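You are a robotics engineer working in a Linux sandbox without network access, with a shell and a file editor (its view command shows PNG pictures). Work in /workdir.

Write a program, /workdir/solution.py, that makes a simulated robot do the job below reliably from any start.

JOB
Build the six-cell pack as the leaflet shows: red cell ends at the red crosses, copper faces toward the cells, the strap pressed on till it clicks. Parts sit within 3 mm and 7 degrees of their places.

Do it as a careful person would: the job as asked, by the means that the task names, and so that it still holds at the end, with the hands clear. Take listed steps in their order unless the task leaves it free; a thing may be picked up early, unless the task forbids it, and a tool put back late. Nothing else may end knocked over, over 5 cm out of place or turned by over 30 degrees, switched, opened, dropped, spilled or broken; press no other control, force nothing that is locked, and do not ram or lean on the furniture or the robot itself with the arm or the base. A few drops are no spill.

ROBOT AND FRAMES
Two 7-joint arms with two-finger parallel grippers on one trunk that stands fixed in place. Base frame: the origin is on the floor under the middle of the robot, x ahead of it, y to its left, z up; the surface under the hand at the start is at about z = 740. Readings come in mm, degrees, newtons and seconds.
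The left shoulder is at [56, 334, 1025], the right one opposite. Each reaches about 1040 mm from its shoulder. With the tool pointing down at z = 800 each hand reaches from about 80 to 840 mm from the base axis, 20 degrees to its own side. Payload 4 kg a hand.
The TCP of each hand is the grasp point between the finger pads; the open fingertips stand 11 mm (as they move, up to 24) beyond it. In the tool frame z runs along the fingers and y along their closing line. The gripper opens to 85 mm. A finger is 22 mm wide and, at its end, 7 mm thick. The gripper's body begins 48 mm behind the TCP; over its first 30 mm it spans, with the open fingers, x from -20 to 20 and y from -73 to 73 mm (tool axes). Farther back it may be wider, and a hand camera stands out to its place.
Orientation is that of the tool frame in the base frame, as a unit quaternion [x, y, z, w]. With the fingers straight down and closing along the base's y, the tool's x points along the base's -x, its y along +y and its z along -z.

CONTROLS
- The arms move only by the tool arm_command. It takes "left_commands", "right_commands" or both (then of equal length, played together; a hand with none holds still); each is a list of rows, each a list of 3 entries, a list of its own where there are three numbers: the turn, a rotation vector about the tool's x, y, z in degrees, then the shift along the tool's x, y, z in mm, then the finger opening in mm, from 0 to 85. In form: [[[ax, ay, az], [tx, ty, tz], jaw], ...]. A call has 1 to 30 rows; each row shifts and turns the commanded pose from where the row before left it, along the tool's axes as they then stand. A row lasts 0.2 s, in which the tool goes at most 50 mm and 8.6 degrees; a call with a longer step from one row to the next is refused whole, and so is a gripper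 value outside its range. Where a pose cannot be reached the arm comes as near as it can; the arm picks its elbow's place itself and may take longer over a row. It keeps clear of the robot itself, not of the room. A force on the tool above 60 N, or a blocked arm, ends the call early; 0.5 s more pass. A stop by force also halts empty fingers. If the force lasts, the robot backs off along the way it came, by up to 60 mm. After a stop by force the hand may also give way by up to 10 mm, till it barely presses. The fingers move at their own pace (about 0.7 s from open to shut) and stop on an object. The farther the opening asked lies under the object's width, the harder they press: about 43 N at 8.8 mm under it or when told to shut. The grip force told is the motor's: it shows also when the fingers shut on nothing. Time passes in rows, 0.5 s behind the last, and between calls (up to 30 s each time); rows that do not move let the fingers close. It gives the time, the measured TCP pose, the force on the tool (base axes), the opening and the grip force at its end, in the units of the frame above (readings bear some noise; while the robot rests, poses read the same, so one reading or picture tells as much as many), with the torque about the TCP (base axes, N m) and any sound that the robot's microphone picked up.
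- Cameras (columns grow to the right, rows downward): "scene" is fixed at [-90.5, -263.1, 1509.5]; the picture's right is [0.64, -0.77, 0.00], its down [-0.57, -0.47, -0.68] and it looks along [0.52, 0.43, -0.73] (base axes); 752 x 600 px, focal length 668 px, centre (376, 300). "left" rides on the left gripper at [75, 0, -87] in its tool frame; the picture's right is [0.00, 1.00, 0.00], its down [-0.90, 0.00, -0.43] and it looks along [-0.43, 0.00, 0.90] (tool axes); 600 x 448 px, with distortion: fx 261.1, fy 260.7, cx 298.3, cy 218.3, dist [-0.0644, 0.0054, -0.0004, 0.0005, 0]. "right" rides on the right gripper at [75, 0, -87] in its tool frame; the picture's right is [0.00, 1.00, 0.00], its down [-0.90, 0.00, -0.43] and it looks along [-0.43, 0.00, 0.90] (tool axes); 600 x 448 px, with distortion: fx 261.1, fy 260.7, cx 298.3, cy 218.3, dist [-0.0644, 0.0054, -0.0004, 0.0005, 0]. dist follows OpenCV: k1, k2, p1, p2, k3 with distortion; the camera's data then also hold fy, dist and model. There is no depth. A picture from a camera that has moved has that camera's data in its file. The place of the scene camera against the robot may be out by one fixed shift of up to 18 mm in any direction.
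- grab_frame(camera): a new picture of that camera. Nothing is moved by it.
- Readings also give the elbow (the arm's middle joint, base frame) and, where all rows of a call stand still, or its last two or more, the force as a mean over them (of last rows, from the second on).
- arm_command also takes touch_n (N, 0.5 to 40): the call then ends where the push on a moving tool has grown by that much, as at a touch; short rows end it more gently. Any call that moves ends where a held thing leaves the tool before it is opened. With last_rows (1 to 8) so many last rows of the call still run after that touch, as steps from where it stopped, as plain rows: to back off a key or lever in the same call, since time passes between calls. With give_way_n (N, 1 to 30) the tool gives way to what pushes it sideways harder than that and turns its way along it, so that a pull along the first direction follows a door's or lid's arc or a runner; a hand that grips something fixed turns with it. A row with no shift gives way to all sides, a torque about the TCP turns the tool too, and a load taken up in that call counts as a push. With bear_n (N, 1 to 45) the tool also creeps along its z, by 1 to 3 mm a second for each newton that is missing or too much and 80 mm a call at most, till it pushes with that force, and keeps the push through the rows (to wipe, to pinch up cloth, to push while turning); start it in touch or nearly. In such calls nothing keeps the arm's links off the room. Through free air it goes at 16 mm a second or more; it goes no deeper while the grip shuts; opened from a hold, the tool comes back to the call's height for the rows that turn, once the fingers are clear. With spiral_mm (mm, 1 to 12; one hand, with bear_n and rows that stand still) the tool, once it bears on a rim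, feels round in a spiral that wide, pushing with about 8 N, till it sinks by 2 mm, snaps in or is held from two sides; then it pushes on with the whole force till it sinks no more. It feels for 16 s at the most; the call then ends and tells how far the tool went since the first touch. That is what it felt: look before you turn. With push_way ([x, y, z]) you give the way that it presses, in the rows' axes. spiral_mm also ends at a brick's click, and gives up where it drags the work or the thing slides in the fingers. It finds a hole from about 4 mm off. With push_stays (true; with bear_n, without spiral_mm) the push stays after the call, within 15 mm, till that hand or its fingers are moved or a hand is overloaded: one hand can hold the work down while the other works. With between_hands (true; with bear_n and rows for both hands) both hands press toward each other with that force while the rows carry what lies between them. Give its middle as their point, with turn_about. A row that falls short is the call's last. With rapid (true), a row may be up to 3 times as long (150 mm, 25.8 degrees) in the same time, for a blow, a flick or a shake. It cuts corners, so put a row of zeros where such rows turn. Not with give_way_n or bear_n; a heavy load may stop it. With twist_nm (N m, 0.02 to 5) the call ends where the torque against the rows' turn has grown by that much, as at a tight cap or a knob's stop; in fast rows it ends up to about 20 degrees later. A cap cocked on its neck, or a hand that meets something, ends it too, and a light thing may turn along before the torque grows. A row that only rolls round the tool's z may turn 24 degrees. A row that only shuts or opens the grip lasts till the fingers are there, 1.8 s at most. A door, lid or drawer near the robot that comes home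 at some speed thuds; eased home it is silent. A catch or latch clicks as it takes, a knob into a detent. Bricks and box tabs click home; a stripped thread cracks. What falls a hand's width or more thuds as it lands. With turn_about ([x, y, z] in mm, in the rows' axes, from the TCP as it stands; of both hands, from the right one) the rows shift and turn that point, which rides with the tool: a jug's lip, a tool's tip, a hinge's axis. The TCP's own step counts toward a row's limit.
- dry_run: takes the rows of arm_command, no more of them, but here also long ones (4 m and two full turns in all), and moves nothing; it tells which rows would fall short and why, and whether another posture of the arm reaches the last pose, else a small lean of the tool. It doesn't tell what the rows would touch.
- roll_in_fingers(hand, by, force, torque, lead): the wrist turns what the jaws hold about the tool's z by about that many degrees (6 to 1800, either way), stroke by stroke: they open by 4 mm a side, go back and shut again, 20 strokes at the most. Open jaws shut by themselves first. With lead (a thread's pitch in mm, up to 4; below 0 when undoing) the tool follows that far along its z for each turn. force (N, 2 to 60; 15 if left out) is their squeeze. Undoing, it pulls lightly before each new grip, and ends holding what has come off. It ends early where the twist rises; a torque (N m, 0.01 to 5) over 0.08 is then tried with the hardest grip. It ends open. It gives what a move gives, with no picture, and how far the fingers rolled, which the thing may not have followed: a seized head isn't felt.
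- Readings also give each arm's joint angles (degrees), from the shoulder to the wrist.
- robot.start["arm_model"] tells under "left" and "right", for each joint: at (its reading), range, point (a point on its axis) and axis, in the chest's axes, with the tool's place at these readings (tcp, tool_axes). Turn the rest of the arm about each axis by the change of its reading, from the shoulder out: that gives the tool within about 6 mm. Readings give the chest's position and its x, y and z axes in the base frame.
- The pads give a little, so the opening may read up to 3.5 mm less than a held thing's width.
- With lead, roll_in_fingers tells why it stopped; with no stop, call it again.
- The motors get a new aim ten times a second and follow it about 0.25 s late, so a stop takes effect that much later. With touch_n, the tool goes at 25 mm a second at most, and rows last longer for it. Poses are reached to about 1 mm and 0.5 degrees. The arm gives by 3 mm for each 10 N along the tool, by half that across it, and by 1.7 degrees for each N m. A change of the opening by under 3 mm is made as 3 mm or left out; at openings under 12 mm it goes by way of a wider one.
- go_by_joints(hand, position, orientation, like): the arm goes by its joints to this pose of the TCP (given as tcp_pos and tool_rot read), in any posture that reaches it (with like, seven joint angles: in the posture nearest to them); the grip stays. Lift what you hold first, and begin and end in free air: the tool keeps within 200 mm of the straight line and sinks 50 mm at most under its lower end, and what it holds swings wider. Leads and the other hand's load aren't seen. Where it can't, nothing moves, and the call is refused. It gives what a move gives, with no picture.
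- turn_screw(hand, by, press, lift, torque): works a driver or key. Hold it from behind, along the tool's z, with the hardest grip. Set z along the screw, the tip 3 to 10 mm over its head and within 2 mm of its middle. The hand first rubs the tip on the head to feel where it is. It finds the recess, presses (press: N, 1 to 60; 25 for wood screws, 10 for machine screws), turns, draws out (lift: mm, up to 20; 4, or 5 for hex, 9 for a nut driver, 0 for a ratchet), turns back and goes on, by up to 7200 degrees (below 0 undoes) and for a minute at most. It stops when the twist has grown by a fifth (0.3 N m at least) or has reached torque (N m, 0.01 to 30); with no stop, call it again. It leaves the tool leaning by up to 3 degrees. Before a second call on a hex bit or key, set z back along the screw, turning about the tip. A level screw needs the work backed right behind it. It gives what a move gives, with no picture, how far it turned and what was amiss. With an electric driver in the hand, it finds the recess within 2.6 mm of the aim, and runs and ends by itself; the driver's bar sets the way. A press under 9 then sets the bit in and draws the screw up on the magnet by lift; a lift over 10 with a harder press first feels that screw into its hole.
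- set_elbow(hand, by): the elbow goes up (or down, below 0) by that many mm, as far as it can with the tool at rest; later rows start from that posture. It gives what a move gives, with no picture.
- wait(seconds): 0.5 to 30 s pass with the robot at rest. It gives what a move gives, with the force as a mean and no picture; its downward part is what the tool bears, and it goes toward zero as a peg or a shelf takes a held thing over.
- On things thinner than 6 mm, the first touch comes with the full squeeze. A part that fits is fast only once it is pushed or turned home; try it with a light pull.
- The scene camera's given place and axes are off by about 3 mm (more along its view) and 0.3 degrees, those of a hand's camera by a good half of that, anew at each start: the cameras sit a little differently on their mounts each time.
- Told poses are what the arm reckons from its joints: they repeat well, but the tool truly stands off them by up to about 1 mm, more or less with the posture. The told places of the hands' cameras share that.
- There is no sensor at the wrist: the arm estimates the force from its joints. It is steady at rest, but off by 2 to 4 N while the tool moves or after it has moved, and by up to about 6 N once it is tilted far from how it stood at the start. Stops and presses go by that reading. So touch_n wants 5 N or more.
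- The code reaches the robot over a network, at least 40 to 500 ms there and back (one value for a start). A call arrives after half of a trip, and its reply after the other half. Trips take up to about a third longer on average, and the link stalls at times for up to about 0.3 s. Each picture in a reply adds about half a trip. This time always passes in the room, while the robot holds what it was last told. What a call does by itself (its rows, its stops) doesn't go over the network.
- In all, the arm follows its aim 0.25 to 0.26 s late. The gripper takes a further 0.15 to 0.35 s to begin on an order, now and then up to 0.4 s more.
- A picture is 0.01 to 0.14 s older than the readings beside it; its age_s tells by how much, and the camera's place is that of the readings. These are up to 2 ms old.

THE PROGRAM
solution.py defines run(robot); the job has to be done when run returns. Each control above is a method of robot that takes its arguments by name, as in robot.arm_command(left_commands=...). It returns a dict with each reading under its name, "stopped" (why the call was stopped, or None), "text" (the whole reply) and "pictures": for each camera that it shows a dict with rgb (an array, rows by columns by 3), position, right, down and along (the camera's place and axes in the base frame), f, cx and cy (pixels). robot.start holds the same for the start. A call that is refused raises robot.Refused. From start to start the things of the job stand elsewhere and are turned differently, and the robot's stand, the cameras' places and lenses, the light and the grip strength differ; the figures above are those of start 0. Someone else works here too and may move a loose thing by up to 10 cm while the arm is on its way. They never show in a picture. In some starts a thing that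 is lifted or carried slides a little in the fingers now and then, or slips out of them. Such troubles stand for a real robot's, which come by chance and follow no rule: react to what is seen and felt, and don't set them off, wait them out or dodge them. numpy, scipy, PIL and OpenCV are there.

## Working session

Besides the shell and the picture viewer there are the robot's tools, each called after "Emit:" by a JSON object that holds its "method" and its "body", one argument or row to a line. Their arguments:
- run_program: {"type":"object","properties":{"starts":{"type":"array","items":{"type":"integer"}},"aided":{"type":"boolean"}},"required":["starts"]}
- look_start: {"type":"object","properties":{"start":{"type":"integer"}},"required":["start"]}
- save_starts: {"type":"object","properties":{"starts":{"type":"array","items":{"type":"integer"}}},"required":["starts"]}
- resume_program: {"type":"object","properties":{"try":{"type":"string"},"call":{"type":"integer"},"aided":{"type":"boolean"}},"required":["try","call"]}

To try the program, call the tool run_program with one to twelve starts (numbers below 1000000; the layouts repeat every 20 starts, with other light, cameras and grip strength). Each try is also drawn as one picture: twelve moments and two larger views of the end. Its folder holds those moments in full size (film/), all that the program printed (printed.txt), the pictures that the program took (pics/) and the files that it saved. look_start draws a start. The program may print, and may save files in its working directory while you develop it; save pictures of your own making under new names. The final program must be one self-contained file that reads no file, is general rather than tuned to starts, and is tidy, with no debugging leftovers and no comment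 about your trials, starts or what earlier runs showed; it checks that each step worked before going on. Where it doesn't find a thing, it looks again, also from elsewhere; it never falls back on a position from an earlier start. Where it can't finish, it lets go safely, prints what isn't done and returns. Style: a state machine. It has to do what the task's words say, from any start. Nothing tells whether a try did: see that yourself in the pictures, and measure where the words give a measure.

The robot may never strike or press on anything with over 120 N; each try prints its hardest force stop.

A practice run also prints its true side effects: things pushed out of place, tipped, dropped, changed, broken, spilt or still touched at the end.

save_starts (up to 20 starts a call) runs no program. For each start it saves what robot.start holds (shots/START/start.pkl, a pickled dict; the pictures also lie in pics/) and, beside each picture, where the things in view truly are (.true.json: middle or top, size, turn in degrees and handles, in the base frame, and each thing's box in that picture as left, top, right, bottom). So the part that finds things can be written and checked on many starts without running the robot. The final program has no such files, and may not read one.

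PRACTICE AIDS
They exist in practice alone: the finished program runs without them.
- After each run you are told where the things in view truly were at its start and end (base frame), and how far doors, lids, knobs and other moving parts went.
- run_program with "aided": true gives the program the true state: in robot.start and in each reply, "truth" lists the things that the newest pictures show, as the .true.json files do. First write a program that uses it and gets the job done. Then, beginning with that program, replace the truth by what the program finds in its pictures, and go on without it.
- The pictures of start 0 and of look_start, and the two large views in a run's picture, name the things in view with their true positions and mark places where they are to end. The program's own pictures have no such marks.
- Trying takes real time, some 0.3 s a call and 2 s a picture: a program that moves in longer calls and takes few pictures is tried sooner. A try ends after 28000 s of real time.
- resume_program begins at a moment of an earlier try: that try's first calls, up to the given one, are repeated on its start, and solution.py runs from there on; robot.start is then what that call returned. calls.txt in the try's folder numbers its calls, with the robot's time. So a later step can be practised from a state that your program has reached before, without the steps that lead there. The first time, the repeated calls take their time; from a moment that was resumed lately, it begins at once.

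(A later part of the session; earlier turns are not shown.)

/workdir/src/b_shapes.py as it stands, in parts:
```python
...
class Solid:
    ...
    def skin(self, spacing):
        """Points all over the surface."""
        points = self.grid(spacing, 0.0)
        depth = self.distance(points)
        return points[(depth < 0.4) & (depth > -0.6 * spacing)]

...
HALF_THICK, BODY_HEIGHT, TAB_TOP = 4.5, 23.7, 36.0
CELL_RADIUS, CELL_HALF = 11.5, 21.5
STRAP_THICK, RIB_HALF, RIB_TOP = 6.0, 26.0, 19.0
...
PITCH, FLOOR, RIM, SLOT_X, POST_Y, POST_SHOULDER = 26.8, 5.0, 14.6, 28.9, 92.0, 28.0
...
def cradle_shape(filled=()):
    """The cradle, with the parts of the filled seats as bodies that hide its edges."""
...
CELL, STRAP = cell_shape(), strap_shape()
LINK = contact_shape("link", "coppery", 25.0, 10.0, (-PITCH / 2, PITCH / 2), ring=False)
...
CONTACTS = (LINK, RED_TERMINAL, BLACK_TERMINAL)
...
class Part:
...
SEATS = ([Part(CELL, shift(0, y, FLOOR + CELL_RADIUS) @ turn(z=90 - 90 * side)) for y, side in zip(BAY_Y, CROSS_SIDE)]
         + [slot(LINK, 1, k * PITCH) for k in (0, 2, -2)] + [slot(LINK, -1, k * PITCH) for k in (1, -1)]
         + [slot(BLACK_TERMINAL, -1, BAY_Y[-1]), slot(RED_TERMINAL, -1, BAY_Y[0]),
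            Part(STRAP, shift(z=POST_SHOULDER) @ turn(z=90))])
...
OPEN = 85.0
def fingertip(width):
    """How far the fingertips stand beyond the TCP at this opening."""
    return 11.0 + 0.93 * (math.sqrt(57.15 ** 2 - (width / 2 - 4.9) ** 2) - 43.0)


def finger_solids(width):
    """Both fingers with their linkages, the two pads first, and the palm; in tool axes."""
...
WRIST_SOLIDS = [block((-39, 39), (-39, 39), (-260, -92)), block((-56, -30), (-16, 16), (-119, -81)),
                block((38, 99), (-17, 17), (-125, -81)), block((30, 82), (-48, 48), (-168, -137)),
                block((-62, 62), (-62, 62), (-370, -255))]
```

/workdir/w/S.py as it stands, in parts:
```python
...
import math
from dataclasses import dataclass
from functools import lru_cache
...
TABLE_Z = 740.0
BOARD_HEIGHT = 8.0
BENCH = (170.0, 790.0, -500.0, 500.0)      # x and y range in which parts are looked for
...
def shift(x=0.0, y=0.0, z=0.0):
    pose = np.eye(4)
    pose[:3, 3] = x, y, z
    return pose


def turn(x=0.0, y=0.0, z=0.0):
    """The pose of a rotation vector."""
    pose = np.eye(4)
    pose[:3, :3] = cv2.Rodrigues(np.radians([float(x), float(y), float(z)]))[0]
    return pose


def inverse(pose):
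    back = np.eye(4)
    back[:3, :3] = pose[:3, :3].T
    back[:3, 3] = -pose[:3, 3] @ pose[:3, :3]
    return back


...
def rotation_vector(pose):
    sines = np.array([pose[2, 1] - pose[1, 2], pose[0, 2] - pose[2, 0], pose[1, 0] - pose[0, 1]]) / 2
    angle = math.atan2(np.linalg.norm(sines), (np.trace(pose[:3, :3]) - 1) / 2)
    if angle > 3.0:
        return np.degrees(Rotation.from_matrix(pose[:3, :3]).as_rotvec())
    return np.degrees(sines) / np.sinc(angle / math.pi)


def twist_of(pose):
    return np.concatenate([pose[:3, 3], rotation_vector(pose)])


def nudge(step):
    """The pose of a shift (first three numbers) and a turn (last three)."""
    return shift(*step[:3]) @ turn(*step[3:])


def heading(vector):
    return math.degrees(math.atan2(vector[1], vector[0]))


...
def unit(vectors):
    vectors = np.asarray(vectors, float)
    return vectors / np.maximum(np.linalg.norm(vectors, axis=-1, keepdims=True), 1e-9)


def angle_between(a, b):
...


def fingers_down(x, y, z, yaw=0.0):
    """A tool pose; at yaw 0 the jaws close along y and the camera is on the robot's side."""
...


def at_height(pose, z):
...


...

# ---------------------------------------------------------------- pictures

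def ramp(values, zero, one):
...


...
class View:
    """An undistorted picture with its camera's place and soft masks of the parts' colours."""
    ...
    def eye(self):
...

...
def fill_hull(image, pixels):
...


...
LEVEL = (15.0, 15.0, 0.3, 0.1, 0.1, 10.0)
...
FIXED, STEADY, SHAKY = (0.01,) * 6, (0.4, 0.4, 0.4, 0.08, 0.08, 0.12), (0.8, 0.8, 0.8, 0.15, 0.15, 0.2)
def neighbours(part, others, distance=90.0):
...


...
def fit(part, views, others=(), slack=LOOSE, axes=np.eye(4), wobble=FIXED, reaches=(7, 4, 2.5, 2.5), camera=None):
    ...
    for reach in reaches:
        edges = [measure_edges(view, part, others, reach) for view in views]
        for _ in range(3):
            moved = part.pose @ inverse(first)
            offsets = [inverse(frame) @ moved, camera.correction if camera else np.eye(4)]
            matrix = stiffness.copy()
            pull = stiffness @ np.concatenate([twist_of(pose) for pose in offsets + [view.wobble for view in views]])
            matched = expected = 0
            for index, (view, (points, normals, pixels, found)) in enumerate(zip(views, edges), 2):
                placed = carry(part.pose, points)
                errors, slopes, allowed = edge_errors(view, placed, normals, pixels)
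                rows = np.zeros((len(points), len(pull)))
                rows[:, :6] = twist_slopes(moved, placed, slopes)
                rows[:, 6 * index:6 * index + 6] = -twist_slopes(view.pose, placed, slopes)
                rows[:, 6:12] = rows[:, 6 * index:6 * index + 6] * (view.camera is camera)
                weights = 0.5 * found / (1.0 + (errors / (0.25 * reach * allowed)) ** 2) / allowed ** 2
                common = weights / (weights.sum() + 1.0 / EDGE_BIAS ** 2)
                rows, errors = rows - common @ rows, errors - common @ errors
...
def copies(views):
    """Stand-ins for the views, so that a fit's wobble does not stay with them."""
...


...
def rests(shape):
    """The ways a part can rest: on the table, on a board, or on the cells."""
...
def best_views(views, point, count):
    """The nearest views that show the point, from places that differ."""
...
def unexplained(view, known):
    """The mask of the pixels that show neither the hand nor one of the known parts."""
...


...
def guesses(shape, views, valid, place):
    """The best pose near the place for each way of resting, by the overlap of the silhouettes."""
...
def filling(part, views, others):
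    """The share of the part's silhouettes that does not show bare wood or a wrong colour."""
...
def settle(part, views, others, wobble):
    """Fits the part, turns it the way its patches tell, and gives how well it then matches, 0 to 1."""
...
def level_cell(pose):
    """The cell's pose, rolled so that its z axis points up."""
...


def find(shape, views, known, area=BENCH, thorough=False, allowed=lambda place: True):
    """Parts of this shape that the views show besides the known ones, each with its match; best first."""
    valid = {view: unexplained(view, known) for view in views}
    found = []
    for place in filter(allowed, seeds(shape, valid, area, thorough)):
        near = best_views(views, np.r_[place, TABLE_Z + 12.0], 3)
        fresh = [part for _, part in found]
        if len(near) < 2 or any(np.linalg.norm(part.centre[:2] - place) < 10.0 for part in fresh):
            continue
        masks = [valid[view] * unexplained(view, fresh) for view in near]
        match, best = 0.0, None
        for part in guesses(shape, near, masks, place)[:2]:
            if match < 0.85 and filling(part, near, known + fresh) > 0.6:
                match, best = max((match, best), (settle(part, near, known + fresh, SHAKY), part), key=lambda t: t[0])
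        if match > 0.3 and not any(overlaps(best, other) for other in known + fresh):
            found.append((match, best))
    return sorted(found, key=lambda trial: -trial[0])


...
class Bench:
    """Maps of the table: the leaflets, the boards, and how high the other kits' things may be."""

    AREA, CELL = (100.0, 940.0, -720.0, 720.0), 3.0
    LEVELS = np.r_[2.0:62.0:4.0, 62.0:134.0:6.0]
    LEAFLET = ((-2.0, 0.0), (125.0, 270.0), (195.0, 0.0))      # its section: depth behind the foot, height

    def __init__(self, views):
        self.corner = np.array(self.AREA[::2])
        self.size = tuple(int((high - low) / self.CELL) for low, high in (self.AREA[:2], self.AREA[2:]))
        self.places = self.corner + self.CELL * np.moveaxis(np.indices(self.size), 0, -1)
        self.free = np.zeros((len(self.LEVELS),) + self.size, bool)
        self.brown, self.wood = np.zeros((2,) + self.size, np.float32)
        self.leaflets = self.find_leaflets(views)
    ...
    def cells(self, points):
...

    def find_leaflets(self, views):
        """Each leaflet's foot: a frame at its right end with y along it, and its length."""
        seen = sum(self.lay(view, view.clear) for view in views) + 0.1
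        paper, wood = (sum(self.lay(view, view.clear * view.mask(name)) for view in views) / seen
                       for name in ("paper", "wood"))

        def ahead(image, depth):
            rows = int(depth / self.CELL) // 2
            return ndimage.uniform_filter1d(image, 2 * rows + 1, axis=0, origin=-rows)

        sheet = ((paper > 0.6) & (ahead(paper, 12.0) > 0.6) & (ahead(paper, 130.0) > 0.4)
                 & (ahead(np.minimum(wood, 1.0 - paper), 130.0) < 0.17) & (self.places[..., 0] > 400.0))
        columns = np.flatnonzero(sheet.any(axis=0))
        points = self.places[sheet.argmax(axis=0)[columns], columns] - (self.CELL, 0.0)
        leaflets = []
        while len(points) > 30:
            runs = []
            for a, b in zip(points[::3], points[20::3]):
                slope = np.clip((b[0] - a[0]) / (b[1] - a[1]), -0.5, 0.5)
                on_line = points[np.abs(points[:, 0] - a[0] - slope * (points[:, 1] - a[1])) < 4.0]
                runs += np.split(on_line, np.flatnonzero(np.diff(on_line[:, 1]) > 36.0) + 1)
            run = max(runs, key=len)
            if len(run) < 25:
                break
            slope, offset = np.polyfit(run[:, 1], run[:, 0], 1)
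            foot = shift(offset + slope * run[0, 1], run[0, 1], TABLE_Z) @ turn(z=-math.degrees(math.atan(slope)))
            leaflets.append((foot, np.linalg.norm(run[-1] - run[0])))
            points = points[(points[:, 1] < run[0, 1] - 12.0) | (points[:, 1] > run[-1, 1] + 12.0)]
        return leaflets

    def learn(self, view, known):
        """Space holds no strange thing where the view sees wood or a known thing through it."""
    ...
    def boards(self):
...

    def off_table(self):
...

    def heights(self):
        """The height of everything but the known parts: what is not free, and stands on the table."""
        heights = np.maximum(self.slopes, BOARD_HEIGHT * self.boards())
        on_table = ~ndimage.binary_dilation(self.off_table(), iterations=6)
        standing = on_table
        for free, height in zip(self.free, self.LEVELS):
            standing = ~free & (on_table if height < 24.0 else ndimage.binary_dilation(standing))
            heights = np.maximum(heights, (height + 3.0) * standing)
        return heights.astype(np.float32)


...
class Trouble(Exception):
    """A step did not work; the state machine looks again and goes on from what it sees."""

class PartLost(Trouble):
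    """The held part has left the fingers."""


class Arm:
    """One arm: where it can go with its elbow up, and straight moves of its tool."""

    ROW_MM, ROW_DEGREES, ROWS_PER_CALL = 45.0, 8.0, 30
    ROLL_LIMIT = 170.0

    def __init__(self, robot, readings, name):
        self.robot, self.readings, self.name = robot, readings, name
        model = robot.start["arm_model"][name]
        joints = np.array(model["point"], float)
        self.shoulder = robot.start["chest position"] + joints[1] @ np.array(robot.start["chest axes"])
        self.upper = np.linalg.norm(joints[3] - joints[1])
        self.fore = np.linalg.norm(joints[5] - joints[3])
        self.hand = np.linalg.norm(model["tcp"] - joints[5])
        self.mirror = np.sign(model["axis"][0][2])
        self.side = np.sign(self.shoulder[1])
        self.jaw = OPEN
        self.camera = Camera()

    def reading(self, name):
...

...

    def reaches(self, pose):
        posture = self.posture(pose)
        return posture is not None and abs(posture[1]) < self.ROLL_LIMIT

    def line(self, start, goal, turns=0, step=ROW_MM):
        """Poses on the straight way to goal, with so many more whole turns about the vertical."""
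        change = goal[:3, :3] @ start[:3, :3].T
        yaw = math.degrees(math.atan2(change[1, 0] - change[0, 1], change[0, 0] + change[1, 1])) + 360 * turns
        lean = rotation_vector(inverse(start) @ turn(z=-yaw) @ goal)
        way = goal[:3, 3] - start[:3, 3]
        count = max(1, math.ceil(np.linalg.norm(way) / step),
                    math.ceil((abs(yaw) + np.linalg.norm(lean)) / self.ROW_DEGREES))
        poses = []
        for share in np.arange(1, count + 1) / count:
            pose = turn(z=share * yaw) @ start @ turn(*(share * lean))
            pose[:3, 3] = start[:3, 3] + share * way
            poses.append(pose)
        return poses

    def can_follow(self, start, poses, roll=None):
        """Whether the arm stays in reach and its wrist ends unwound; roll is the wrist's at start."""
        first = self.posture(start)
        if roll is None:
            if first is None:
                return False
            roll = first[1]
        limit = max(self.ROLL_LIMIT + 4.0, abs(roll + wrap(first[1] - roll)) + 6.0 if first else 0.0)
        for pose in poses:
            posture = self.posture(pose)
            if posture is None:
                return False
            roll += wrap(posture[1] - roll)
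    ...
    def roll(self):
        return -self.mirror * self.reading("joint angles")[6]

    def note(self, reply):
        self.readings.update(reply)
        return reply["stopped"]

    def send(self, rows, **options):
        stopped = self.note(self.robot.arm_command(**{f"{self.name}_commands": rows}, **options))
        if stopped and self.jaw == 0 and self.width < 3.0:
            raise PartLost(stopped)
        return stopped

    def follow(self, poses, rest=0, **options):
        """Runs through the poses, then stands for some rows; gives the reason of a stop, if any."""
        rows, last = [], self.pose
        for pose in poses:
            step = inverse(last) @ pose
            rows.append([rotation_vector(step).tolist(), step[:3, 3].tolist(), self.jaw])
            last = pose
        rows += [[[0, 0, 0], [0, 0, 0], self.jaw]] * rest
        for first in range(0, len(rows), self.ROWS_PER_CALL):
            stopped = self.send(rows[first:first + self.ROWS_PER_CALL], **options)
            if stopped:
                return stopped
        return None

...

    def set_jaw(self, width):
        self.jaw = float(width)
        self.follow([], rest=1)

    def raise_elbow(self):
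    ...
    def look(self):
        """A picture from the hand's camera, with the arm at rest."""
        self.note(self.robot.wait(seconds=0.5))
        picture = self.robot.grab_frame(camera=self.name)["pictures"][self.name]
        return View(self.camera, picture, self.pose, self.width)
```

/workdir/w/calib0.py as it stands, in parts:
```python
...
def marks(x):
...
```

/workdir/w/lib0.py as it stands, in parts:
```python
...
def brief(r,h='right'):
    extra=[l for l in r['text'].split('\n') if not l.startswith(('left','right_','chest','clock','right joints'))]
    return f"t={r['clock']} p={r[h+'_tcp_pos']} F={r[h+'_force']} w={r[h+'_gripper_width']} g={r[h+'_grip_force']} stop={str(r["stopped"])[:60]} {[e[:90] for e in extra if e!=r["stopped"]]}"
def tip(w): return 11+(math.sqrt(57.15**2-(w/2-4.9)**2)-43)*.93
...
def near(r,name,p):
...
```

View /workdir/w/m.png

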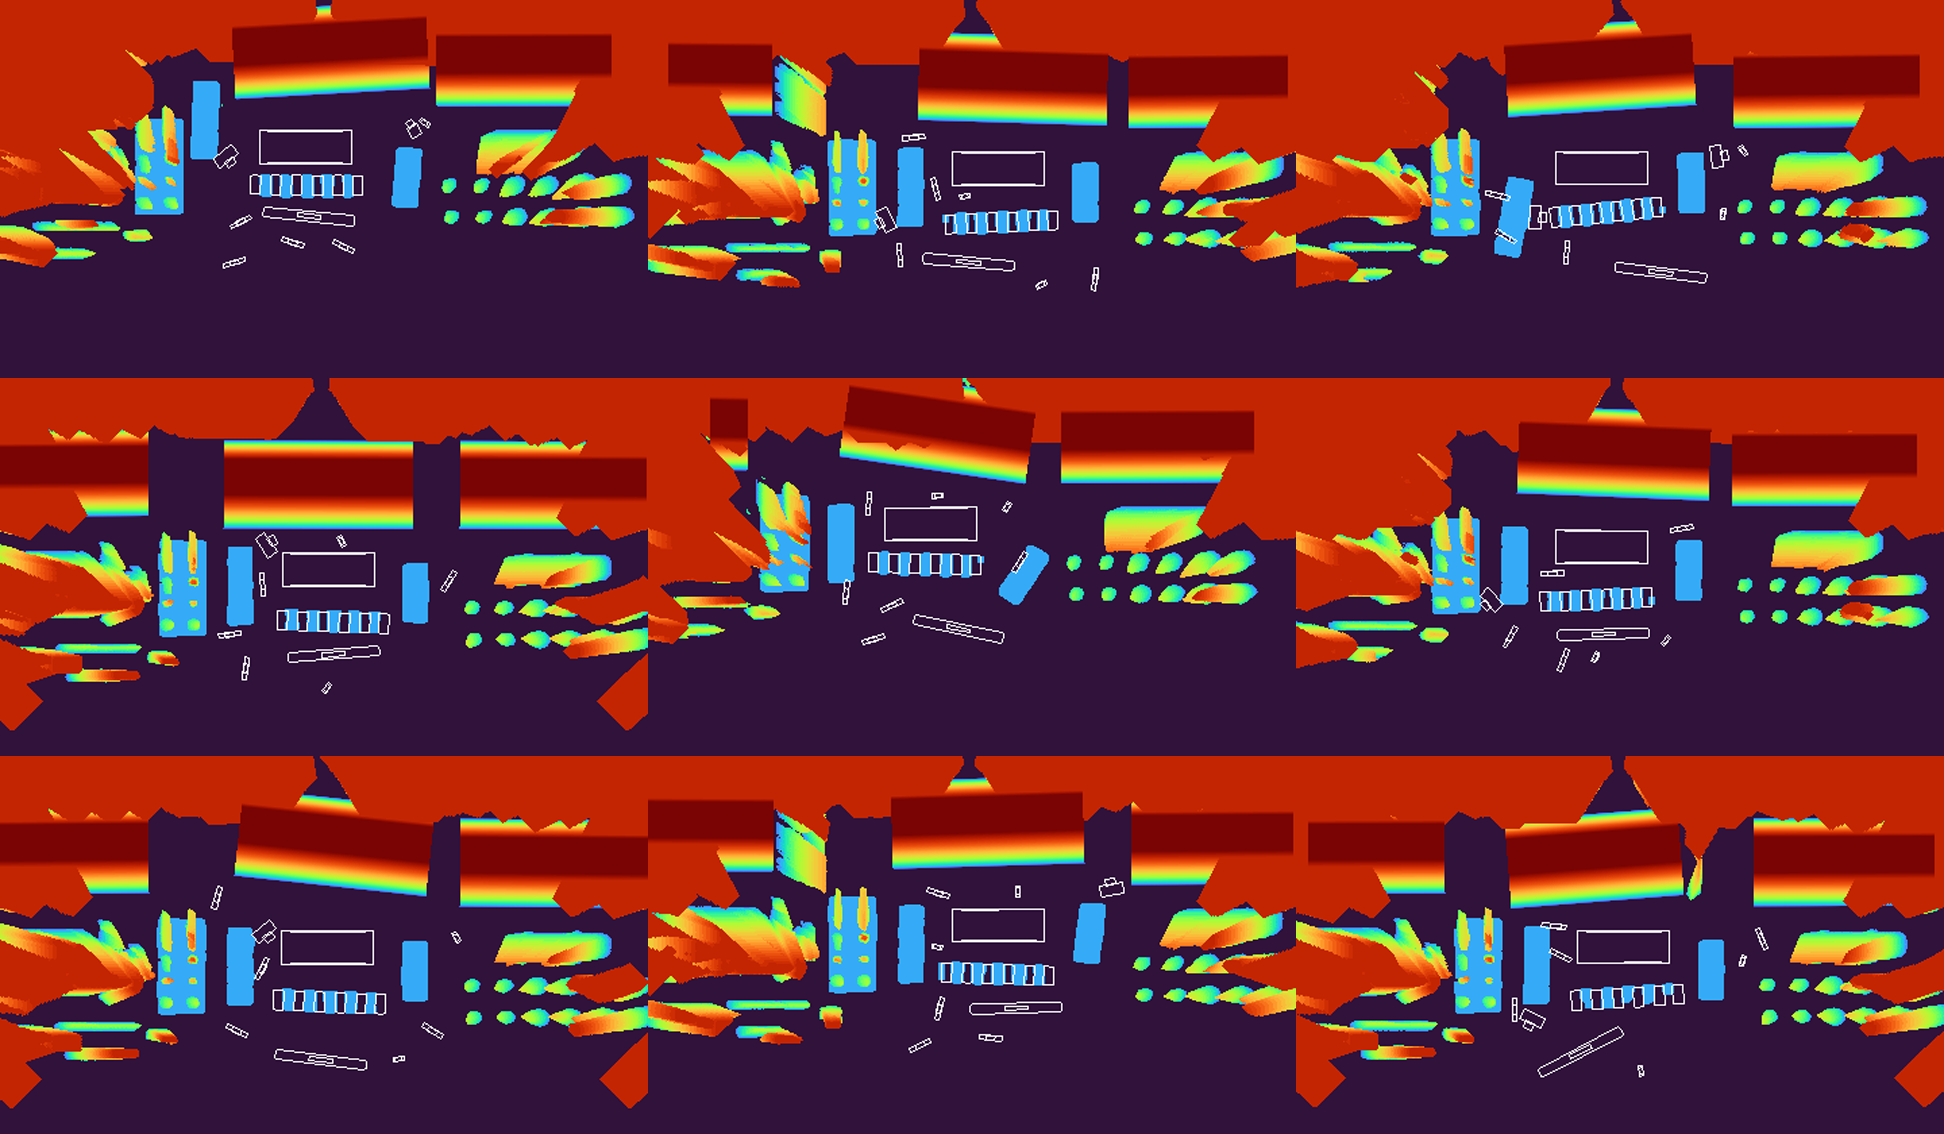

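```bash
cd /workdir && python - <<'E'
s=open('/workdir/src/f_room.py').read()
s=s.replace('''            foot = shift(offset + slope * run[0, 1], run[0, 1], TABLE_Z) @ turn(z=-math.degrees(math.atan(slope)))
            leaflets.append((foot, np.linalg.norm(run[-1] - run[0])))
            points = points[(points[:, 1] < run[0, 1] - 12.0) | (points[:, 1] > run[-1, 1] + 12.0)]
''','''            ends = [run[0, 1], run[-1, 1]]
            for end, step in ((0, -self.CELL), (1, self.CELL)):
                while ends[1] - ends[0] < self.LEAFLET_WIDTH and bare[self.cells(
                        np.array([offset + slope * ends[end] + 20.0, ends[end]]))] < 0.3:
                    ends[end] += step
            foot = shift(offset + slope * ends[0], ends[0], TABLE_Z) @ turn(z=-math.degrees(math.atan(slope)))
            leaflets.append((foot, (ends[1] - ends[0]) * math.hypot(1.0, slope)))
            points = points[(points[:, 1] < ends[0] - 12.0) | (points[:, 1] > ends[1] + 12.0)]
''')
s=s.replace("(ahead(np.minimum(wood, 1.0 - paper), 130.0) < 0.17)","(ahead(bare, 130.0) < 0.17)").replace('''
        def ahead(''','''        bare = np.minimum(wood, 1.0 - paper)

        def ahead(''')
s=s.replace("    LEAFLET = ((","    LEAFLET_WIDTH = 420.0\n    LEAFLET = ((")
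s+='''class Terrain:
    """Tells how much room there is between some points and what stands on the bench."""

    MARGINS = (0.0, 3.0, 6.0, 12.0, 21.0)

    def __init__(self, bench, parts):
        self.bench = bench
        self.ground = BOARD_HEIGHT * bench.boards()
        self.things = bench.heights()
        for part in parts:
            for solid in part.shape.solids:
                corners = carry(part.pose, solid.corners)
                footprint = np.zeros(bench.size, np.uint8)
                fill_hull(footprint, ((corners[:, :2] - bench.corner) / bench.CELL)[:, ::-1])
                self.things = np.maximum(self.things, footprint * np.float32(corners[:, 2].max() - TABLE_Z))
        layers = []
        for margin in self.MARGINS:
            disc = cv2.getStructuringElement(cv2.MORPH_ELLIPSE, (2 * round(margin / bench.CELL) + 1,) * 2)
            layers.append(TABLE_Z + cv2.dilate(np.where(self.things > 0, self.things + 0.7 * margin, -50.0), disc))
        self.layers = np.dstack(layers)

    def room(self, points):
        """The widest margin that the points keep; below 0, how deep they stick in something."""
        depths = (self.layers[self.bench.cells(points)] - points[:, 2:]).max(axis=0)
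        return -depths[0] if depths[0] > 0 else self.MARGINS[np.sum(depths <= 0) - 1]

    def above_ground(self, points):
        return (points[:, 2] - TABLE_Z - self.ground[self.bench.cells(points)]).min()

    def free_spots(self, radius):
        """Some places on the near part of the table with so much bare wood around them."""
        bare = (self.things == 0) & (self.ground == 0) & ~self.bench.off_table()
        x, y = np.moveaxis(self.bench.places, -1, 0)
        space = ndimage.distance_transform_edt(bare) * self.bench.CELL * (x > 250) * (x < 520) * (np.abs(y) < 330)
        merit = np.where(space > min(radius, space.max() - 3.0), np.minimum(space, radius + 45.0) + 0.03 * x, 0.0)
        spots = []
        while merit.any() and len(spots) < 5:
            spots.append(self.bench.places[np.unravel_index(merit.argmax(), merit.shape)])
            merit[np.linalg.norm(self.bench.places - spots[-1], axis=-1) < 90.0] = 0.0
        return spots


'''
s=s.replace('''        heights = np.maximum(self.slopes, BOARD_HEIGHT * self.boards())
''','''        heights = self.slopes
''').replace('"""The height of everything but the known parts: what is not free, and stands on the table."""','"""The height of the leaflets and of strange things: of what is not free and stands on the table."""')
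open('/workdir/src/f_room.py','w').write(s)

s=open('/workdir/src/b_shapes.py').read()
s=s.rstrip()+'''


@lru_cache(maxsize=None)
def pad_points(width):
    return np.vstack([solid.skin(3.5) for solid in finger_solids(width)[:2]])


@lru_cache(maxsize=None)
def hand_points(width):
    """Points on the whole hand at this opening, in tool axes."""
    return np.vstack([pad_points(width)] + [np.vstack([solid.skin(spacing), solid.corners])
                                            for solids, spacing in ((finger_solids(width)[2:], 7.0), (WRIST_SOLIDS, 14.0))
                                            for solid in solids])


'''
open('/workdir/src/b_shapes.py','w').write(s)

s=open('/workdir/src/e_find.py').read()
s=s.replace("TABLE_Z + 12.0], 3)","TABLE_Z + 12.0], 5)").replace("masks = [valid[view] * unexplained(view, fresh) for view in near]","masks = [valid[view] * unexplained(view, fresh) for view in near[:3]]").replace("guesses(shape, near, masks, place)","guesses(shape, near[:3], masks, place)")
open('/workdir/src/e_find.py','w').write(s)

s=open('/workdir/src/g_arm.py').read()
a=s.index('class PartLost'); b=s.index('class Arm:')
s=s[:a]+s[b:]
s=s.replace('''        self.jaw = OPEN
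''','''        self.jaw, self.held_width = OPEN, None
''')
a=s.index('    def note(self'); b=s.index('    def follow(')
s=s[:a]+'''    def note(self, reply):
        """Takes in a reply's readings; gives the reason of a stop, if any."""
        self.readings.update(reply)
        if self.held_width and self.width < self.held_width - 4.0:
            raise Trouble("the part left the fingers")
        return reply["stopped"]

    def send(self, rows, **options):
        return self.note(self.robot.arm_command(**{f"{self.name}_commands": rows}, **options))

    def wait(self, seconds=0.5):
        self.note(self.robot.wait(seconds=seconds))

'''+s[b:]
s=s.replace('''        self.note(self.robot.wait(seconds=0.5))
        picture''','''        self.wait()
        picture''')
s=s.replace('''    def set_jaw(self, width):
        self.jaw = float(width)
''','''    def rise(self, height, step=10.0):
        return self.move(shift(z=height) @ self.pose, step)

    def feel_to(self, goal, step=2.0):
        """Moves slowly until a touch; gives how far above the goal the tool ended."""
        if self.move(goal, step, rest=0, touch_n=self.TOUCH):
            self.wait()
        return self.pose[2, 3] - goal[2, 3]

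    def set_jaw(self, width):
        self.jaw, self.held_width = float(width), None
''').replace("    ROLL_LIMIT = 170.0\n","    ROLL_LIMIT, TOUCH = 170.0, 7.0\n")
s=s.replace('''    def reaches(self, pose):
        posture = self.posture(pose)
        return posture is not None and abs(posture[1]) < self.ROLL_LIMIT
''','''    def reaches(self, pose):
        posture = self.posture(pose)
        return posture is not None and abs(posture[1]) < self.ROLL_LIMIT

    def strain(self, pose):
        """A cost for coming near the ends of the arm's range."""
        if not self.reaches(pose):
            return math.inf
        reach = np.linalg.norm(pose[:3, 3] - self.hand * pose[:3, 2] - self.shoulder)
        return (12.0 * ramp(abs(self.posture(pose)[1]), 150.0, self.ROLL_LIMIT) + 12.0 * ramp(reach, 600.0, 720.0)
                + 12.0 * ramp(reach, 320.0, 260.0))

    def hub(self, pose):
        """A pose in the same direction, with the fingers down, at a height and distance that come easy."""
        outward = pose[:2, 3] - self.shoulder[:2]
        place = self.shoulder[:2] + unit(outward) * np.clip(np.linalg.norm(outward), 350.0, 470.0)
        return fingers_down(*place, max(pose[2, 3], 930.0), heading(pose[:3, 1]) - 90.0)

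    def routes(self, goal):
        """Ways to the goal that the arm can follow, the lowest first: up, across and down, as legs of poses."""
        start = self.pose
        for by_hub, floor in itertools.product((False, True), TABLE_Z + np.array([0, 70, 95, 125, 165, 210, 260])):
            first, last = (at_height(pose, max(pose[2, 3], floor)) for pose in (start, goal))
            stops = [start, first] + ([self.hub(first), self.hub(last)] if by_hub else []) + [last, goal]
            for turns in (0, 1, -1):
                legs = [self.line(a, b, turns * (index == len(stops) // 2 - 1), step=30.0)
                        for index, (a, b) in enumerate(zip(stops, stops[1:]))]
                if self.can_follow(start, sum(legs, []), self.roll):
                    yield legs
                    break
''')
s=s.replace("ROW_MM, ROW_DEGREES, ROWS_PER_CALL = 45.0, 8.0, 30","ROW_MM, ROW_DEGREES, ROWS_PER_CALL = 40.0, 8.0, 30").replace(", step=30.0)\n                        for index",")\n                        for index")
open('/workdir/src/g_arm.py','w').write(s)
E
cat > src/h_plan.py <<'E'
# ---------------------------------------------------------------- grips and plans

@dataclass(eq=False)
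class Grip:
    tool: np.ndarray        # the tool's pose in the part's frame
    width: float
    seats: bool             # whether the part can go into its seat when held like this

    @property
    def opening(self):
        return self.width + 15.0


def grip_pair(across, approach, tips, width, seats=False):
    """The two grips, half a turn apart, that close along across with the fingertips at tips."""
    pair = []
    for sign in (1, -1):
        tool = shift(*(np.array(tips, float) - fingertip(width) * np.array(approach)))
        tool[:3, :3] = np.array([np.cross(sign * np.array(across), approach), sign * np.array(across), approach]).T
        pair.append(Grip(tool, width, seats))
    return pair


@lru_cache(maxsize=None)
def grips(shape):
    x, y, z = np.eye(3)
    if shape is CELL:
        return grip_pair(x, -z, (0, 0, -4.5), 2 * CELL_HALF, True) + grip_pair(y, -z, (0, 0, -6), 2 * CELL_RADIUS)
    if shape is STRAP:
        tips = (0, 0, STRAP_THICK + 1.5)
        return grip_pair(x, -z, tips, 2 * RIB_HALF, True) + grip_pair(y, -z, tips, 8.0)
    length, tab = (np.ptp(solid.corners[:, 0]) for solid in shape.hull)
    height, low, tips = shape.corners[:, 2].max(), 1.2 - HALF_THICK, (0, 0, BODY_HEIGHT + 2.0)
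    found = grip_pair(x, -z, tips, tab, True) + grip_pair(y, -z, tips, 2 * HALF_THICK)
    for face in (1, -1):
        # Slanted grips on the body's ends clear the table both while the part lies and once it stands.
        for sine, cosine in ((math.sin(angle), math.cos(angle)) for angle in np.radians([35.0, 55.0, 90.0])):
            tips = (0, face * (low + 11.0 * cosine), 2.0 + 11.0 * sine)
            found += grip_pair(x, (0, -face * sine, -cosine), tips, length)
        found += grip_pair(z, -face * y, (0, face * low, height / 2), height)
        found += grip_pair(x, -face * y, (0, face * low, BODY_HEIGHT + 13.0), tab)
    return found


@dataclass
class Move:
    """Take a part and bring it to its seat or, where there is none, to a pose on the table."""
    cost: float
    arm: Arm
    grip: Grip
    target: np.ndarray
    seat: Part = None
    part: Part = None
    tool: np.ndarray = None


def in_cradle(part, pack):
    return np.all(np.abs(carry(inverse(pack.pose), part.centre)[:2]) < (40.0, 100.0))


class Planner:
    """Chooses the arm and the grip for one part, and a stop on the table where one grip won't do."""

    ROOM_COSTS = ((-6.0, 400.0), (-0.01, 150.0), (0.0, 70.0), (3.0, 30.0), (6.0, 10.0), (12.0, 3.0), (21.0, 0.0))
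    REGRIP, CHANGE_OF_ARM = 45.0, 8.0

    def __init__(self, job, part):
        self.part, self.arms, self.active, self.failed = part, job.arms, job.active, job.failed_holds
        others = [other for other in job.loose if other is not part]
        self.terrain, self.around_pack = Terrain(job.bench, others + [job.pack]), Terrain(job.bench, others)
        self.picks = self.holds(part.pose, in_cradle(part, job.pack))

    def holds(self, pose, inside=False):
        """For each arm and grip that can hold the part at this pose: a cost and the tool's pose."""
        found = {}
        for grip in grips(self.part.shape):
            tool = pose @ grip.tool
            if tool[2, 2] > -0.42:
                continue
            sunk = 0.8 - self.terrain.above_ground(carry(tool, pad_points(grip.width)))
            tool = shift(z=max(sunk, 0.0)) @ tool
            strains = {arm: arm.strain(tool) + arm.strain(shift(z=55.0) @ tool) for arm in self.arms}
            if sunk > 4.0 or min(strains.values()) == math.inf:
                continue
            hand = carry(tool, hand_points(grip.opening))
            terrain = self.around_pack if inside and grip.seats else self.terrain
            room = min(terrain.room(hand), terrain.room(carry(tool, pad_points(grip.width))))
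            if room < self.ROOM_COSTS[0][0] or terrain.above_ground(hand[len(pad_points(grip.opening)):]) < 6.0:
                continue
            cost = np.interp(room, *zip(*self.ROOM_COSTS)) + 8.0 * max(sunk, 0.0) + 20.0 * (1.0 + tool[2, 2])
            found.update({(arm, grip): (cost + strain, tool) for arm, strain in strains.items() if strain < math.inf})
        return found

    def stops(self):
        """Poses on free spots of the table, each with the holds that work there."""
        shape, pose = self.part.shape, self.part.pose
        attitudes = rests(shape)[:1]
        if shape in CONTACTS and abs(pose[2, 1]) > 0.7:
            attitudes.append(shift(z=HALF_THICK + 1.0) @ turn(x=math.copysign(90.0, pose[2, 1])))
        for spot, yaw, attitude in itertools.product(self.terrain.free_spots(shape.radius + 18.0),
                                                     range(0, 360, 30), attitudes):
            rest = turn(z=yaw) @ attitude
            rest = shift(*(spot - carry(rest, shape.centre)[:2]), TABLE_Z) @ rest
            yield rest, self.holds(rest)

    def best(self, endings):
        moves = [replace(ending, part=self.part, tool=self.picks[hold][1],
                         cost=ending.cost + self.picks[hold][0] + self.CHANGE_OF_ARM * (ending.arm is not self.active)
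                         + 60.0 * self.failed.count((self.part, *hold)))
                 for hold, ending in endings.items() if hold in self.picks]
        return min(moves, key=lambda move: move.cost, default=None)

    def seatings(self, seat, pack):
        endings = {}
        for half_turn in (0, 180) if seat.shape is STRAP else (0,):
            target = pack.pose @ seat.pose @ turn(z=half_turn)
            for (arm, grip), (cost, tool) in self.holds(target, inside=True).items():
                cost += 10.0 * (tool[0, 0] > 0.5)       # the camera sees the cradle best from the near side
                if grip.seats and ((arm, grip) not in endings or cost < endings[arm, grip].cost):
                    endings[arm, grip] = Move(cost, arm, grip, target, seat)
        return endings

    def direct(self, seat, pack):
        return self.best(self.seatings(seat, pack))

    def by_stops(self, seat, pack):
        """The first move of the cheapest way to the seat, with up to two stops on the table."""
        endings, stops = self.seatings(seat, pack), list(self.stops())
        for rest, holds in stops * 2:
            onward = min((cost + endings[hold].cost for hold, (cost, _) in holds.items() if hold in endings),
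                         default=math.inf)
            self.offer(endings, rest, holds, onward + self.REGRIP)
        return self.best(endings)

    def aside(self):
        """A move that just takes the part out of the way."""
        endings = {}
        for rest, holds in self.stops():
            if np.linalg.norm(carry(rest, self.part.shape.centre) - self.part.centre) > 60.0:
                self.offer(endings, rest, holds, 0.0)
        return self.best(endings)

    @staticmethod
    def offer(endings, rest, holds, onward):
        for hold, (cost, _) in holds.items():
            if cost + onward < (endings[hold].cost if hold in endings else math.inf):
                endings[hold] = Move(cost + onward, *hold, rest)


E
sed -i 's/from dataclasses import dataclass/from dataclasses import dataclass, replace/' src/a_geom.py
cat > src/i_job.py <<'E'
# ---------------------------------------------------------------- the job

class Job:
    """The state machine: each state is a method that gives the next state, or None at the end."""

    SURVEY = ((520, 470, 35), (560, 300, 15), (560, 130, 0), (560, -40, 0), (340, -40, 0), (340, 130, 0),
              (350, 320, 20))                                           # x, y to the arm's side, yaw
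    CALIBRATION = ((25, -45, 100, 0, 0), (25, 45, 100, 0, 0), (-15, 0, 90, 0, 25), (0, 30, 105, 90, 0),
                   (0, -30, 105, -90, 0), (-50, 0, 130, 180, 0))        # from the cradle: x, y, z, yaw, lean
    FEELING = ((0, 0), (0, 0), (0.8, 0), (-0.8, 0), (0, 0.7), (0, -0.7), (1.5, 0), (-1.5, 0),
               (0.8, 0.8), (-0.8, -0.8), (0.8, -0.8), (-0.8, 0.8))      # offsets tried at a seat
    MOST_TROUBLES, MOST_MOVES, MOST_SURVEYS = 30, 70, 6
    GOOD_MATCH = 0.62

    def __init__(self, robot):
        self.robot, self.readings = robot, dict(robot.start)
        self.arms = [Arm(robot, self.readings, name) for name in ("right", "left")]
        self.active, self.parked, self.calibrated = None, set(), set()
        self.bench, self.pack, self.views = None, None, []
        self.loose, self.filled, self.strangers, self.failed_holds = [], [], [], []
        self.move, self.in_hand = None, None
        self.troubles = self.moves = self.surveys = self.inspections = 0

    def run(self):
        state = self.survey
        while state:
            try:
                state = state()
            except (Trouble, self.robot.Refused) as trouble:
                print(f"{state.__name__}: {trouble}")
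                self.troubles += 1
                if state == self.finish:
                    break
                state = self.recover if self.troubles < self.MOST_TROUBLES else self.finish
        self.report()

    # ------------------------------------------------------------ moving and looking

    @property
    def known(self):
        return self.loose + ([self.pack] if self.pack else [])

    def route(self, arm, goal):
        """The lowest way to the goal that leaves room all along, else the roomiest; and its room."""
        points = hand_points(self.move.grip.width if arm.held_width else OPEN)
        obstacles = self.known
        if arm.held_width:
            points = np.vstack([points, carry(self.in_hand, np.vstack([self.move.part.shape.core,
                                                                       self.move.part.shape.corners]))])
            obstacles = [part for part in obstacles if part is not self.move.part]
        terrain = Terrain(self.bench, obstacles) if self.bench else None
        best = (None, -math.inf)
        for legs in arm.routes(goal):
            across = [legs[0][-1]] + sum(legs[1:-1], [])
            poses = [pose for a, b in zip(across, across[1:]) for pose in arm.line(a, b, step=20.0)]
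            room = min((min(terrain.room(placed), terrain.above_ground(placed) - 8.0)
                        for placed in (carry(pose, points) for pose in across[:1] + poses)), default=0) if terrain else 99
            if room > best[1]:
                best = (legs, room)
            if room >= 12.0:
                break
        return best

    def go(self, arm, goal):
        for other in self.arms:
            if other is not arm and other not in self.parked:
                self.park(other)
        self.parked.discard(arm)
        self.active = arm
        self.travel(arm, goal)

    def travel(self, arm, goal):
        legs, room = self.route(arm, goal)
        if room < -10.0:
            raise Trouble(f"no way for the {arm.name} hand")
        poses, last = [], arm.pose
        for leg in legs:
            if len(leg) > 1 or np.abs(twist_of(inverse(last) @ leg[-1])).max() > 0.05:
                poses += leg + leg[-1:]
                last = leg[-1]
        stopped = arm.follow(poses)
        if stopped:
            arm.wait(1.0)
            raise Trouble(stopped)
        if np.abs(twist_of(inverse(goal) @ arm.pose)).max() > 4.0:
            raise Trouble(f"the {arm.name} hand fell short")
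        arm.raise_elbow()

    def park(self, arm):
        self.travel(arm, fingers_down(330, arm.side * 520, 1060, arm.side * 5))
        self.parked.add(arm)

    def can_look_from(self, arm, pose, terrain):
        return arm.reaches(pose) and (terrain is None or terrain.room(carry(pose, hand_points(OPEN))) >= 6.0)

    def look_from(self, arm, choices, least=2):
        """A view for each list of tool poses, from the first pose of it that the arm can take."""
        terrain = Terrain(self.bench, self.known) if self.bench else None
        views = []
        for poses in choices:
            pose = next((pose for pose in poses if self.can_look_from(arm, pose, terrain)), None)
            if pose is not None:
                self.go(arm, pose)
                views.append(arm.look())
        if len(views) < least:
            raise Trouble(f"the {arm.name} hand cannot get a view")
        return views

    def look_around(self, place, height=170.0):
        """Views of a place from three sides, by the arm that suits it."""
        def poses(offset):
            return [shift(*place[:2], TABLE_Z + height + higher) @ turn(z=yaw) @ fingers_down(*offset, 0)
                    for higher in (0, 60) for yaw in (0, 30, -30, 60, -60)]

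        def merit(arm):
            return sum(any(map(arm.reaches, poses(offset))) for offset in offsets) + 0.5 * (arm is self.active)

        offsets = ((-10, -85), (-10, 85), (-70, 0))
        return self.look_from(max(self.arms, key=merit), map(poses, offsets))

    def refit_pack(self, views, wobble=FIXED):
        """Corrects the cradle's pose; false, and nothing changed, if it is not where it was."""
        pack = replace(self.pack)
        others = [part for part in self.loose if part is not self.pack]
        share, count = fit(pack, copies(views), others, LEVEL, wobble=wobble)
        if share < 0.55 or count < 40:
            return False
        self.pack.pose = pack.pose
        return True

    def set_filled(self, seats):
        self.filled = seats
        self.pack.shape = cradle_shape(seats)

    def sits(self, seat, views):
        """Whether the views show a part in this seat, the right way round."""
        rest = Part(cradle_shape([other for other in self.filled if other is not seat]), self.pack.pose)
        part = Part(seat.shape, self.pack.pose @ seat.pose)
        views = copies(views)
        several = len(views) > 1
        share, count = fit(part, views, [rest], (2.0, 2.0, 1.5 if several else 0.3, 1.5, 1.5, 3.0),
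                           wobble=STEADY if several else FIXED, reaches=(4, 2.5, 2.5))
        off = twist_of(inverse(self.pack.pose @ seat.pose) @ part.pose)
        return (share > 0.5 and count > 12 and filling(part, views, [rest]) > 0.7 and sense(part, views, [rest]) > -0.3
                and np.linalg.norm(off[:3]) < 2.4 and np.linalg.norm(off[4:]) < 6.0)

    def missing(self, shape):
        return (sum(seat.shape is shape and seat not in self.filled for seat in SEATS)
                - sum(part.shape is shape for part in self.loose))

    def adopt(self, shape, views, least, area=BENCH, thorough=False):
        """Adds the best finds of this shape to the loose parts, as many as are missing."""
        def allowed(place):
            return self.bench.slopes[self.bench.cells(place)] == 0

        finds = [part for match, part in find(shape, views, self.known, area, thorough, allowed) if match > least
                 and not any(kind is shape and np.linalg.norm(place - part.centre) < 12.0 for kind, place in self.strangers)]
        finds = finds[:self.missing(shape)]
        self.loose += finds
        return finds

    # ------------------------------------------------------------ states that look

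    def survey(self):
        """Looks over the whole bench with both hands."""
        self.surveys += 1
        if self.surveys > self.MOST_SURVEYS:
            return self.finish
        self.bench, self.loose, self.views = None, [], []
        aside = 25.0 * ((self.surveys - 1) % 3)
        for arm in sorted(self.arms, key=lambda arm: arm is not self.active):
            self.views += self.look_from(arm, [[fingers_down(x - aside, arm.side * (y + aside), 990, arm.side * (yaw + more))
                                                for more in (0, 20, -20)] for x, y, yaw in self.SURVEY])
        return self.find_cradle

    def find_cradle(self):
        self.bench = Bench(self.views)
        finds = find(cradle_shape(self.filled), self.views, [], thorough=self.surveys > 1,
                     allowed=lambda place: self.bench.slopes[self.bench.cells(place)] == 0)
        if not finds:
            print("the cradle was not found")
            return self.survey
        self.pack = finds[0][1]
        return self.locate

    def locate(self):
        """Finds the loose parts in the survey, and maps what else stands about."""
        self.loose, self.bench = [], Bench(self.views)
        for shape in (CELL, STRAP) + CONTACTS:
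            for thorough in (False, True):
                if self.missing(shape):
                    self.adopt(shape, self.views, 0.45 if thorough else 0.55, thorough=thorough)
        for view in self.views:
            self.bench.learn(view, self.known)
        return self.choose if len(self.calibrated) == len(self.arms) else self.calibrate

    def calibrate(self):
        """Finds how each camera sits on its hand from close views of the cradle's marks."""
        for arm in sorted(set(self.arms) - self.calibrated, key=lambda arm: arm is not self.active):
            centre = shift(*self.pack.pose[:3, 3])
            views = self.look_from(arm, [[centre @ shift(x, y, z + higher) @ turn(z=yaw + more) @ turn(y=-lean)
                                          @ fingers_down(0, 0, 0) for higher in (0, 40) for more in (0, 25, -25)]
                                         for x, y, z, yaw, lean in self.CALIBRATION])
            pack = replace(self.pack)
            share, _ = fit(pack, copies(views), self.loose, (15.0, 15.0, 0.6, 0.1, 0.1, 10.0), wobble=STEADY,
                           reaches=(9, 6, 4, 2.5, 2.5), camera=arm.camera)
            if share < 0.7:
                print("the cradle is not where it was")
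                arm.camera.correction = np.eye(4)
                return self.survey
            self.pack.pose = at_height(pack.pose, TABLE_Z)
            self.calibrated.add(arm)
        return self.locate

    def choose(self):
        """Plans the next move for the first empty seat in the leaflet's order."""
        seat = next((seat for seat in SEATS if seat not in self.filled), None)
        self.move = None
        if seat is None or self.moves >= self.MOST_MOVES:
            return self.finish
        planners = [Planner(self, part) for part in self.loose if part.shape is seat.shape]
        if not planners:
            print(f"a {seat.shape.name} is missing")
            return self.survey

        def rank(move):
            return move.cost + 0.02 * abs(move.part.centre[1] - move.target[1, 3]) - 100.0 * in_cradle(move.part, self.pack)

        moves = [move for planner in planners for move in [planner.direct(seat, self.pack)] if move]
        if not moves or min(move.cost for move in moves) > 90.0:
            moves = [move for planner in planners for move in [planner.by_stops(seat, self.pack)] if move]
        self.move = min(moves, key=rank, default=None)
        goal = carry(self.pack.pose, seat.centre)
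        in_the_way = [part for part in self.loose if part.shape is not seat.shape
                      and in_cradle(part, self.pack) and np.linalg.norm(part.centre - goal) < part.shape.radius + 45.0]
        if self.move is None or self.move.cost > 220.0:
            in_the_way += [part for planner in planners for part in neighbours(planner.part, self.loose, 25.0)]
        for part in in_the_way:
            aside = Planner(self, part).aside()
            if aside and aside.cost < 150.0:
                self.move = aside
                break
        if self.move is None:
            print(f"no grip suits a {seat.shape.name}")
            return self.survey
        self.moves += 1
        return self.examine

    def examine(self):
        """Looks at the part closely from two sides, the last time from right over its grip."""
        move, part = self.move, self.move.part
        ahead, across = unit(np.cross((0, 0, 1), move.tool[:3, 1])), move.tool[:3, 1] * (1, 1, 0)
        side = 1 if across @ (move.arm.pose[:3, 3] - move.tool[:3, 3]) > 0 else -1
        aside = [shift(*(way * across + forth * ahead + (0, 0, up))) @ move.tool
                 for up in (85, 125, 55) for way, forth in ((70 * side, 20), (-70 * side, 20), (0, 60), (0, -60))]
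        over = [shift(*(forth * ahead + (0, 0, up))) @ move.tool for up in (60, 80, 110, 45) for forth in (-15, 0)]
        views = self.look_from(move.arm, (aside, over), least=1)
        before = replace(part)
        others = [other for other in self.known if other is not part]
        if settle(part, views, others, STEADY) < self.GOOD_MATCH:
            print(f"a {part.shape.name} is not where it was")
            part.pose = before.pose
            return self.search
        self.rest_on_ground(part)
        for view in views:
            self.bench.learn(view, self.known)
        planner = Planner(self, part)
        hold = planner.picks.get((move.arm, move.grip))
        change = twist_of(inverse(before.pose) @ part.pose)
        if hold is None or np.linalg.norm(change[3:]) > 25.0 or np.linalg.norm(change[:3]) > 15.0:
            return self.choose
        move.tool = hold[1]
        return self.grasp

    @staticmethod
    def rest_on_ground(part):
        """Sets a part that was seen nearly level, at the height of the table or a board, exactly there."""
        rest = rests(part.shape)[0][2, 3]
        for ground in (TABLE_Z, TABLE_Z + BOARD_HEIGHT):
            if part.pose[2, 2] > math.cos(math.radians(4.5)) and abs(part.pose[2, 3] - rest - ground) < 3.0:
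                level = shift(*part.centre[:2], ground + rest) @ turn(z=heading(part.pose[:3, 0]))
                part.pose = level @ shift(*-part.shape.centre[:2])

    def search(self):
        """Looks for the part of the present move around the place where it was last."""
        part, self.move = self.move.part, None
        if part in self.loose:
            self.loose.remove(part)
        place = part.centre
        views = self.look_around(place)
        if np.linalg.norm(self.pack.centre - place) < 220.0:
            self.refit_pack(views, STEADY)
        seat = next((seat for seat in SEATS if seat not in self.filled), None)
        if seat.shape is part.shape and seat.shape is not STRAP and self.sits(seat, views):
            self.set_filled(self.filled + [seat])
            return self.choose
        for other in neighbours(part, self.loose, 60.0):
            seen = best_views(views, other.centre, 3)
            if len(seen) > 1 and settle(other, seen, self.known, STEADY) < self.GOOD_MATCH:
                self.loose.remove(other)
        area = (place[0] - 150, place[0] + 150, place[1] - 190, place[1] + 190)
        for shape in (CELL, STRAP) + CONTACTS:
            if self.missing(shape):
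                self.adopt(shape, views, self.GOOD_MATCH + 0.05, area, thorough=True)
        if self.missing(part.shape):
            self.strangers = self.strangers[-3:] + [(part.shape, place)]
            return self.survey
        return self.choose

    # ------------------------------------------------------------ states that handle a part

    def grasp(self):
        move, arm, part = self.move, self.move.arm, self.move.part
        opening = move.grip.width + 6.0 if in_cradle(part, self.pack) and part.shape is CELL else move.grip.opening
        lowest = carry(move.tool, pad_points(move.grip.width))[:, 2].min()
        clear = carry(part.pose, part.shape.corners)[:, 2].max() - lowest + 6.0
        self.failed_holds.append((part, arm, move.grip))
        arm.jaw = opening
        if arm.move(shift(z=clear + 20.0) @ move.tool, 15.0, rest=0) or arm.move(shift(z=clear) @ move.tool, 6.0):
            raise Trouble("the hand was stopped over the part")
        if arm.feel_to(move.tool, 3.0) > 3.0:
            raise Trouble("the fingers came down on something")
        if arm.reading("force")[2] > Arm.TOUCH:
            arm.rise(1.5)
        arm.set_jaw(0.0)
        arm.wait()
        if not -3.5 < arm.width - move.grip.width < 2.5:
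            arm.set_jaw(opening)
            raise Trouble(f"the fingers missed the {part.shape.name}")
        self.failed_holds.pop()
        arm.held_width = arm.width
        x, _, z, _, pitch, _ = twist_of(inverse(arm.pose) @ part.pose @ move.grip.tool)
        self.in_hand = nudge((x, 0, z, 0, pitch, 0)) @ inverse(move.grip.tool)
        if arm.rise(clear + 6.0, 8.0):
            arm.wait(1.0)
        return self.insert if move.seat else self.set_down

    def measure_held(self, view, others, sure_of_depth=True):
        """Corrects the held part's pose in the hand from a view; true if it has slid."""
        part, tool = self.move.part, view.tool
        part.pose = tool @ self.in_hand
        trial = replace(part)
        share, _ = fit(trial, [view], others, (3.0, 0.3, 0.3, 0.3, 1.0, 1.0), tool)
        slid = share < 0.6 or np.linalg.norm(trial.centre - part.centre) > 2.8 and sure_of_depth
        if slid:
            for sunk, pitch in itertools.product((0, 5, 10), (0, 12, -12, 28, -28)):
                guess = Part(part.shape, tool @ shift(z=sunk + 15) @ turn(y=pitch) @ shift(z=-15) @ self.in_hand)
                match, _ = fit(guess, [view], others, (6.0, 0.5, 5.0, 1.0, 12.0, 2.0), tool, reaches=(10, 6, 4, 2.5))
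                if match > share + 0.02 or (sunk, pitch) == (0, 0):
                    share, trial = match, guess
            if share < 0.45:
                raise Trouble(f"the {part.shape.name} is not seen in the hand")
        part.pose = level_cell(trial.pose) if part.shape is CELL else trial.pose
        self.in_hand = inverse(tool) @ part.pose
        return slid

    def set_down(self):
        """Puts the held part on the table, to take it anew from there."""
        move, arm, part = self.move, self.move.arm, self.move.part
        self.go(arm, shift(z=35.0) @ move.target @ inverse(self.in_hand))
        self.measure_held(arm.look(), [])
        tool = move.target @ inverse(self.in_hand)
        arm.move(shift(z=15.0) @ tool, 8.0)
        arm.feel_to(shift(z=-6.0) @ tool)
        part.pose = arm.pose @ self.in_hand
        self.let_go(arm, move.grip.opening)
        part.pose = move.target
        return self.choose

    def let_go(self, arm, opening):
        if arm.reading("force")[2] > Arm.TOUCH:
            arm.rise(0.2 * arm.reading("force")[2])
        arm.set_jaw(opening)
        arm.follow([], rest=2)
        arm.rise(12.0, 4.0)
        arm.rise(33.0, 15.0)
        arm.jaw = OPEN

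    def insert(self):
        """Brings the held part over its seat, aims by one view of both, and lowers it in."""
        move, arm, part = self.move, self.move.arm, self.move.part
        seat = inverse(self.pack.pose) @ move.target
        hover, rim = {CELL: (34.0, 12.0), STRAP: (22.0, 10.0)}.get(part.shape, (42.0, RIM - FLOOR))
        self.go(arm, shift(z=hover) @ move.target @ inverse(self.in_hand))
        for attempt, offset in enumerate(self.FEELING):
            if attempt < 2 or attempt % 3 == 0:
                view = arm.look()
                self.measure_held(view, [], sure_of_depth=attempt == 0)
                if not self.refit_pack([view]):
                    return self.follow_cradle
                if part.shape in CONTACTS and sense(part, [view]) < -0.3:
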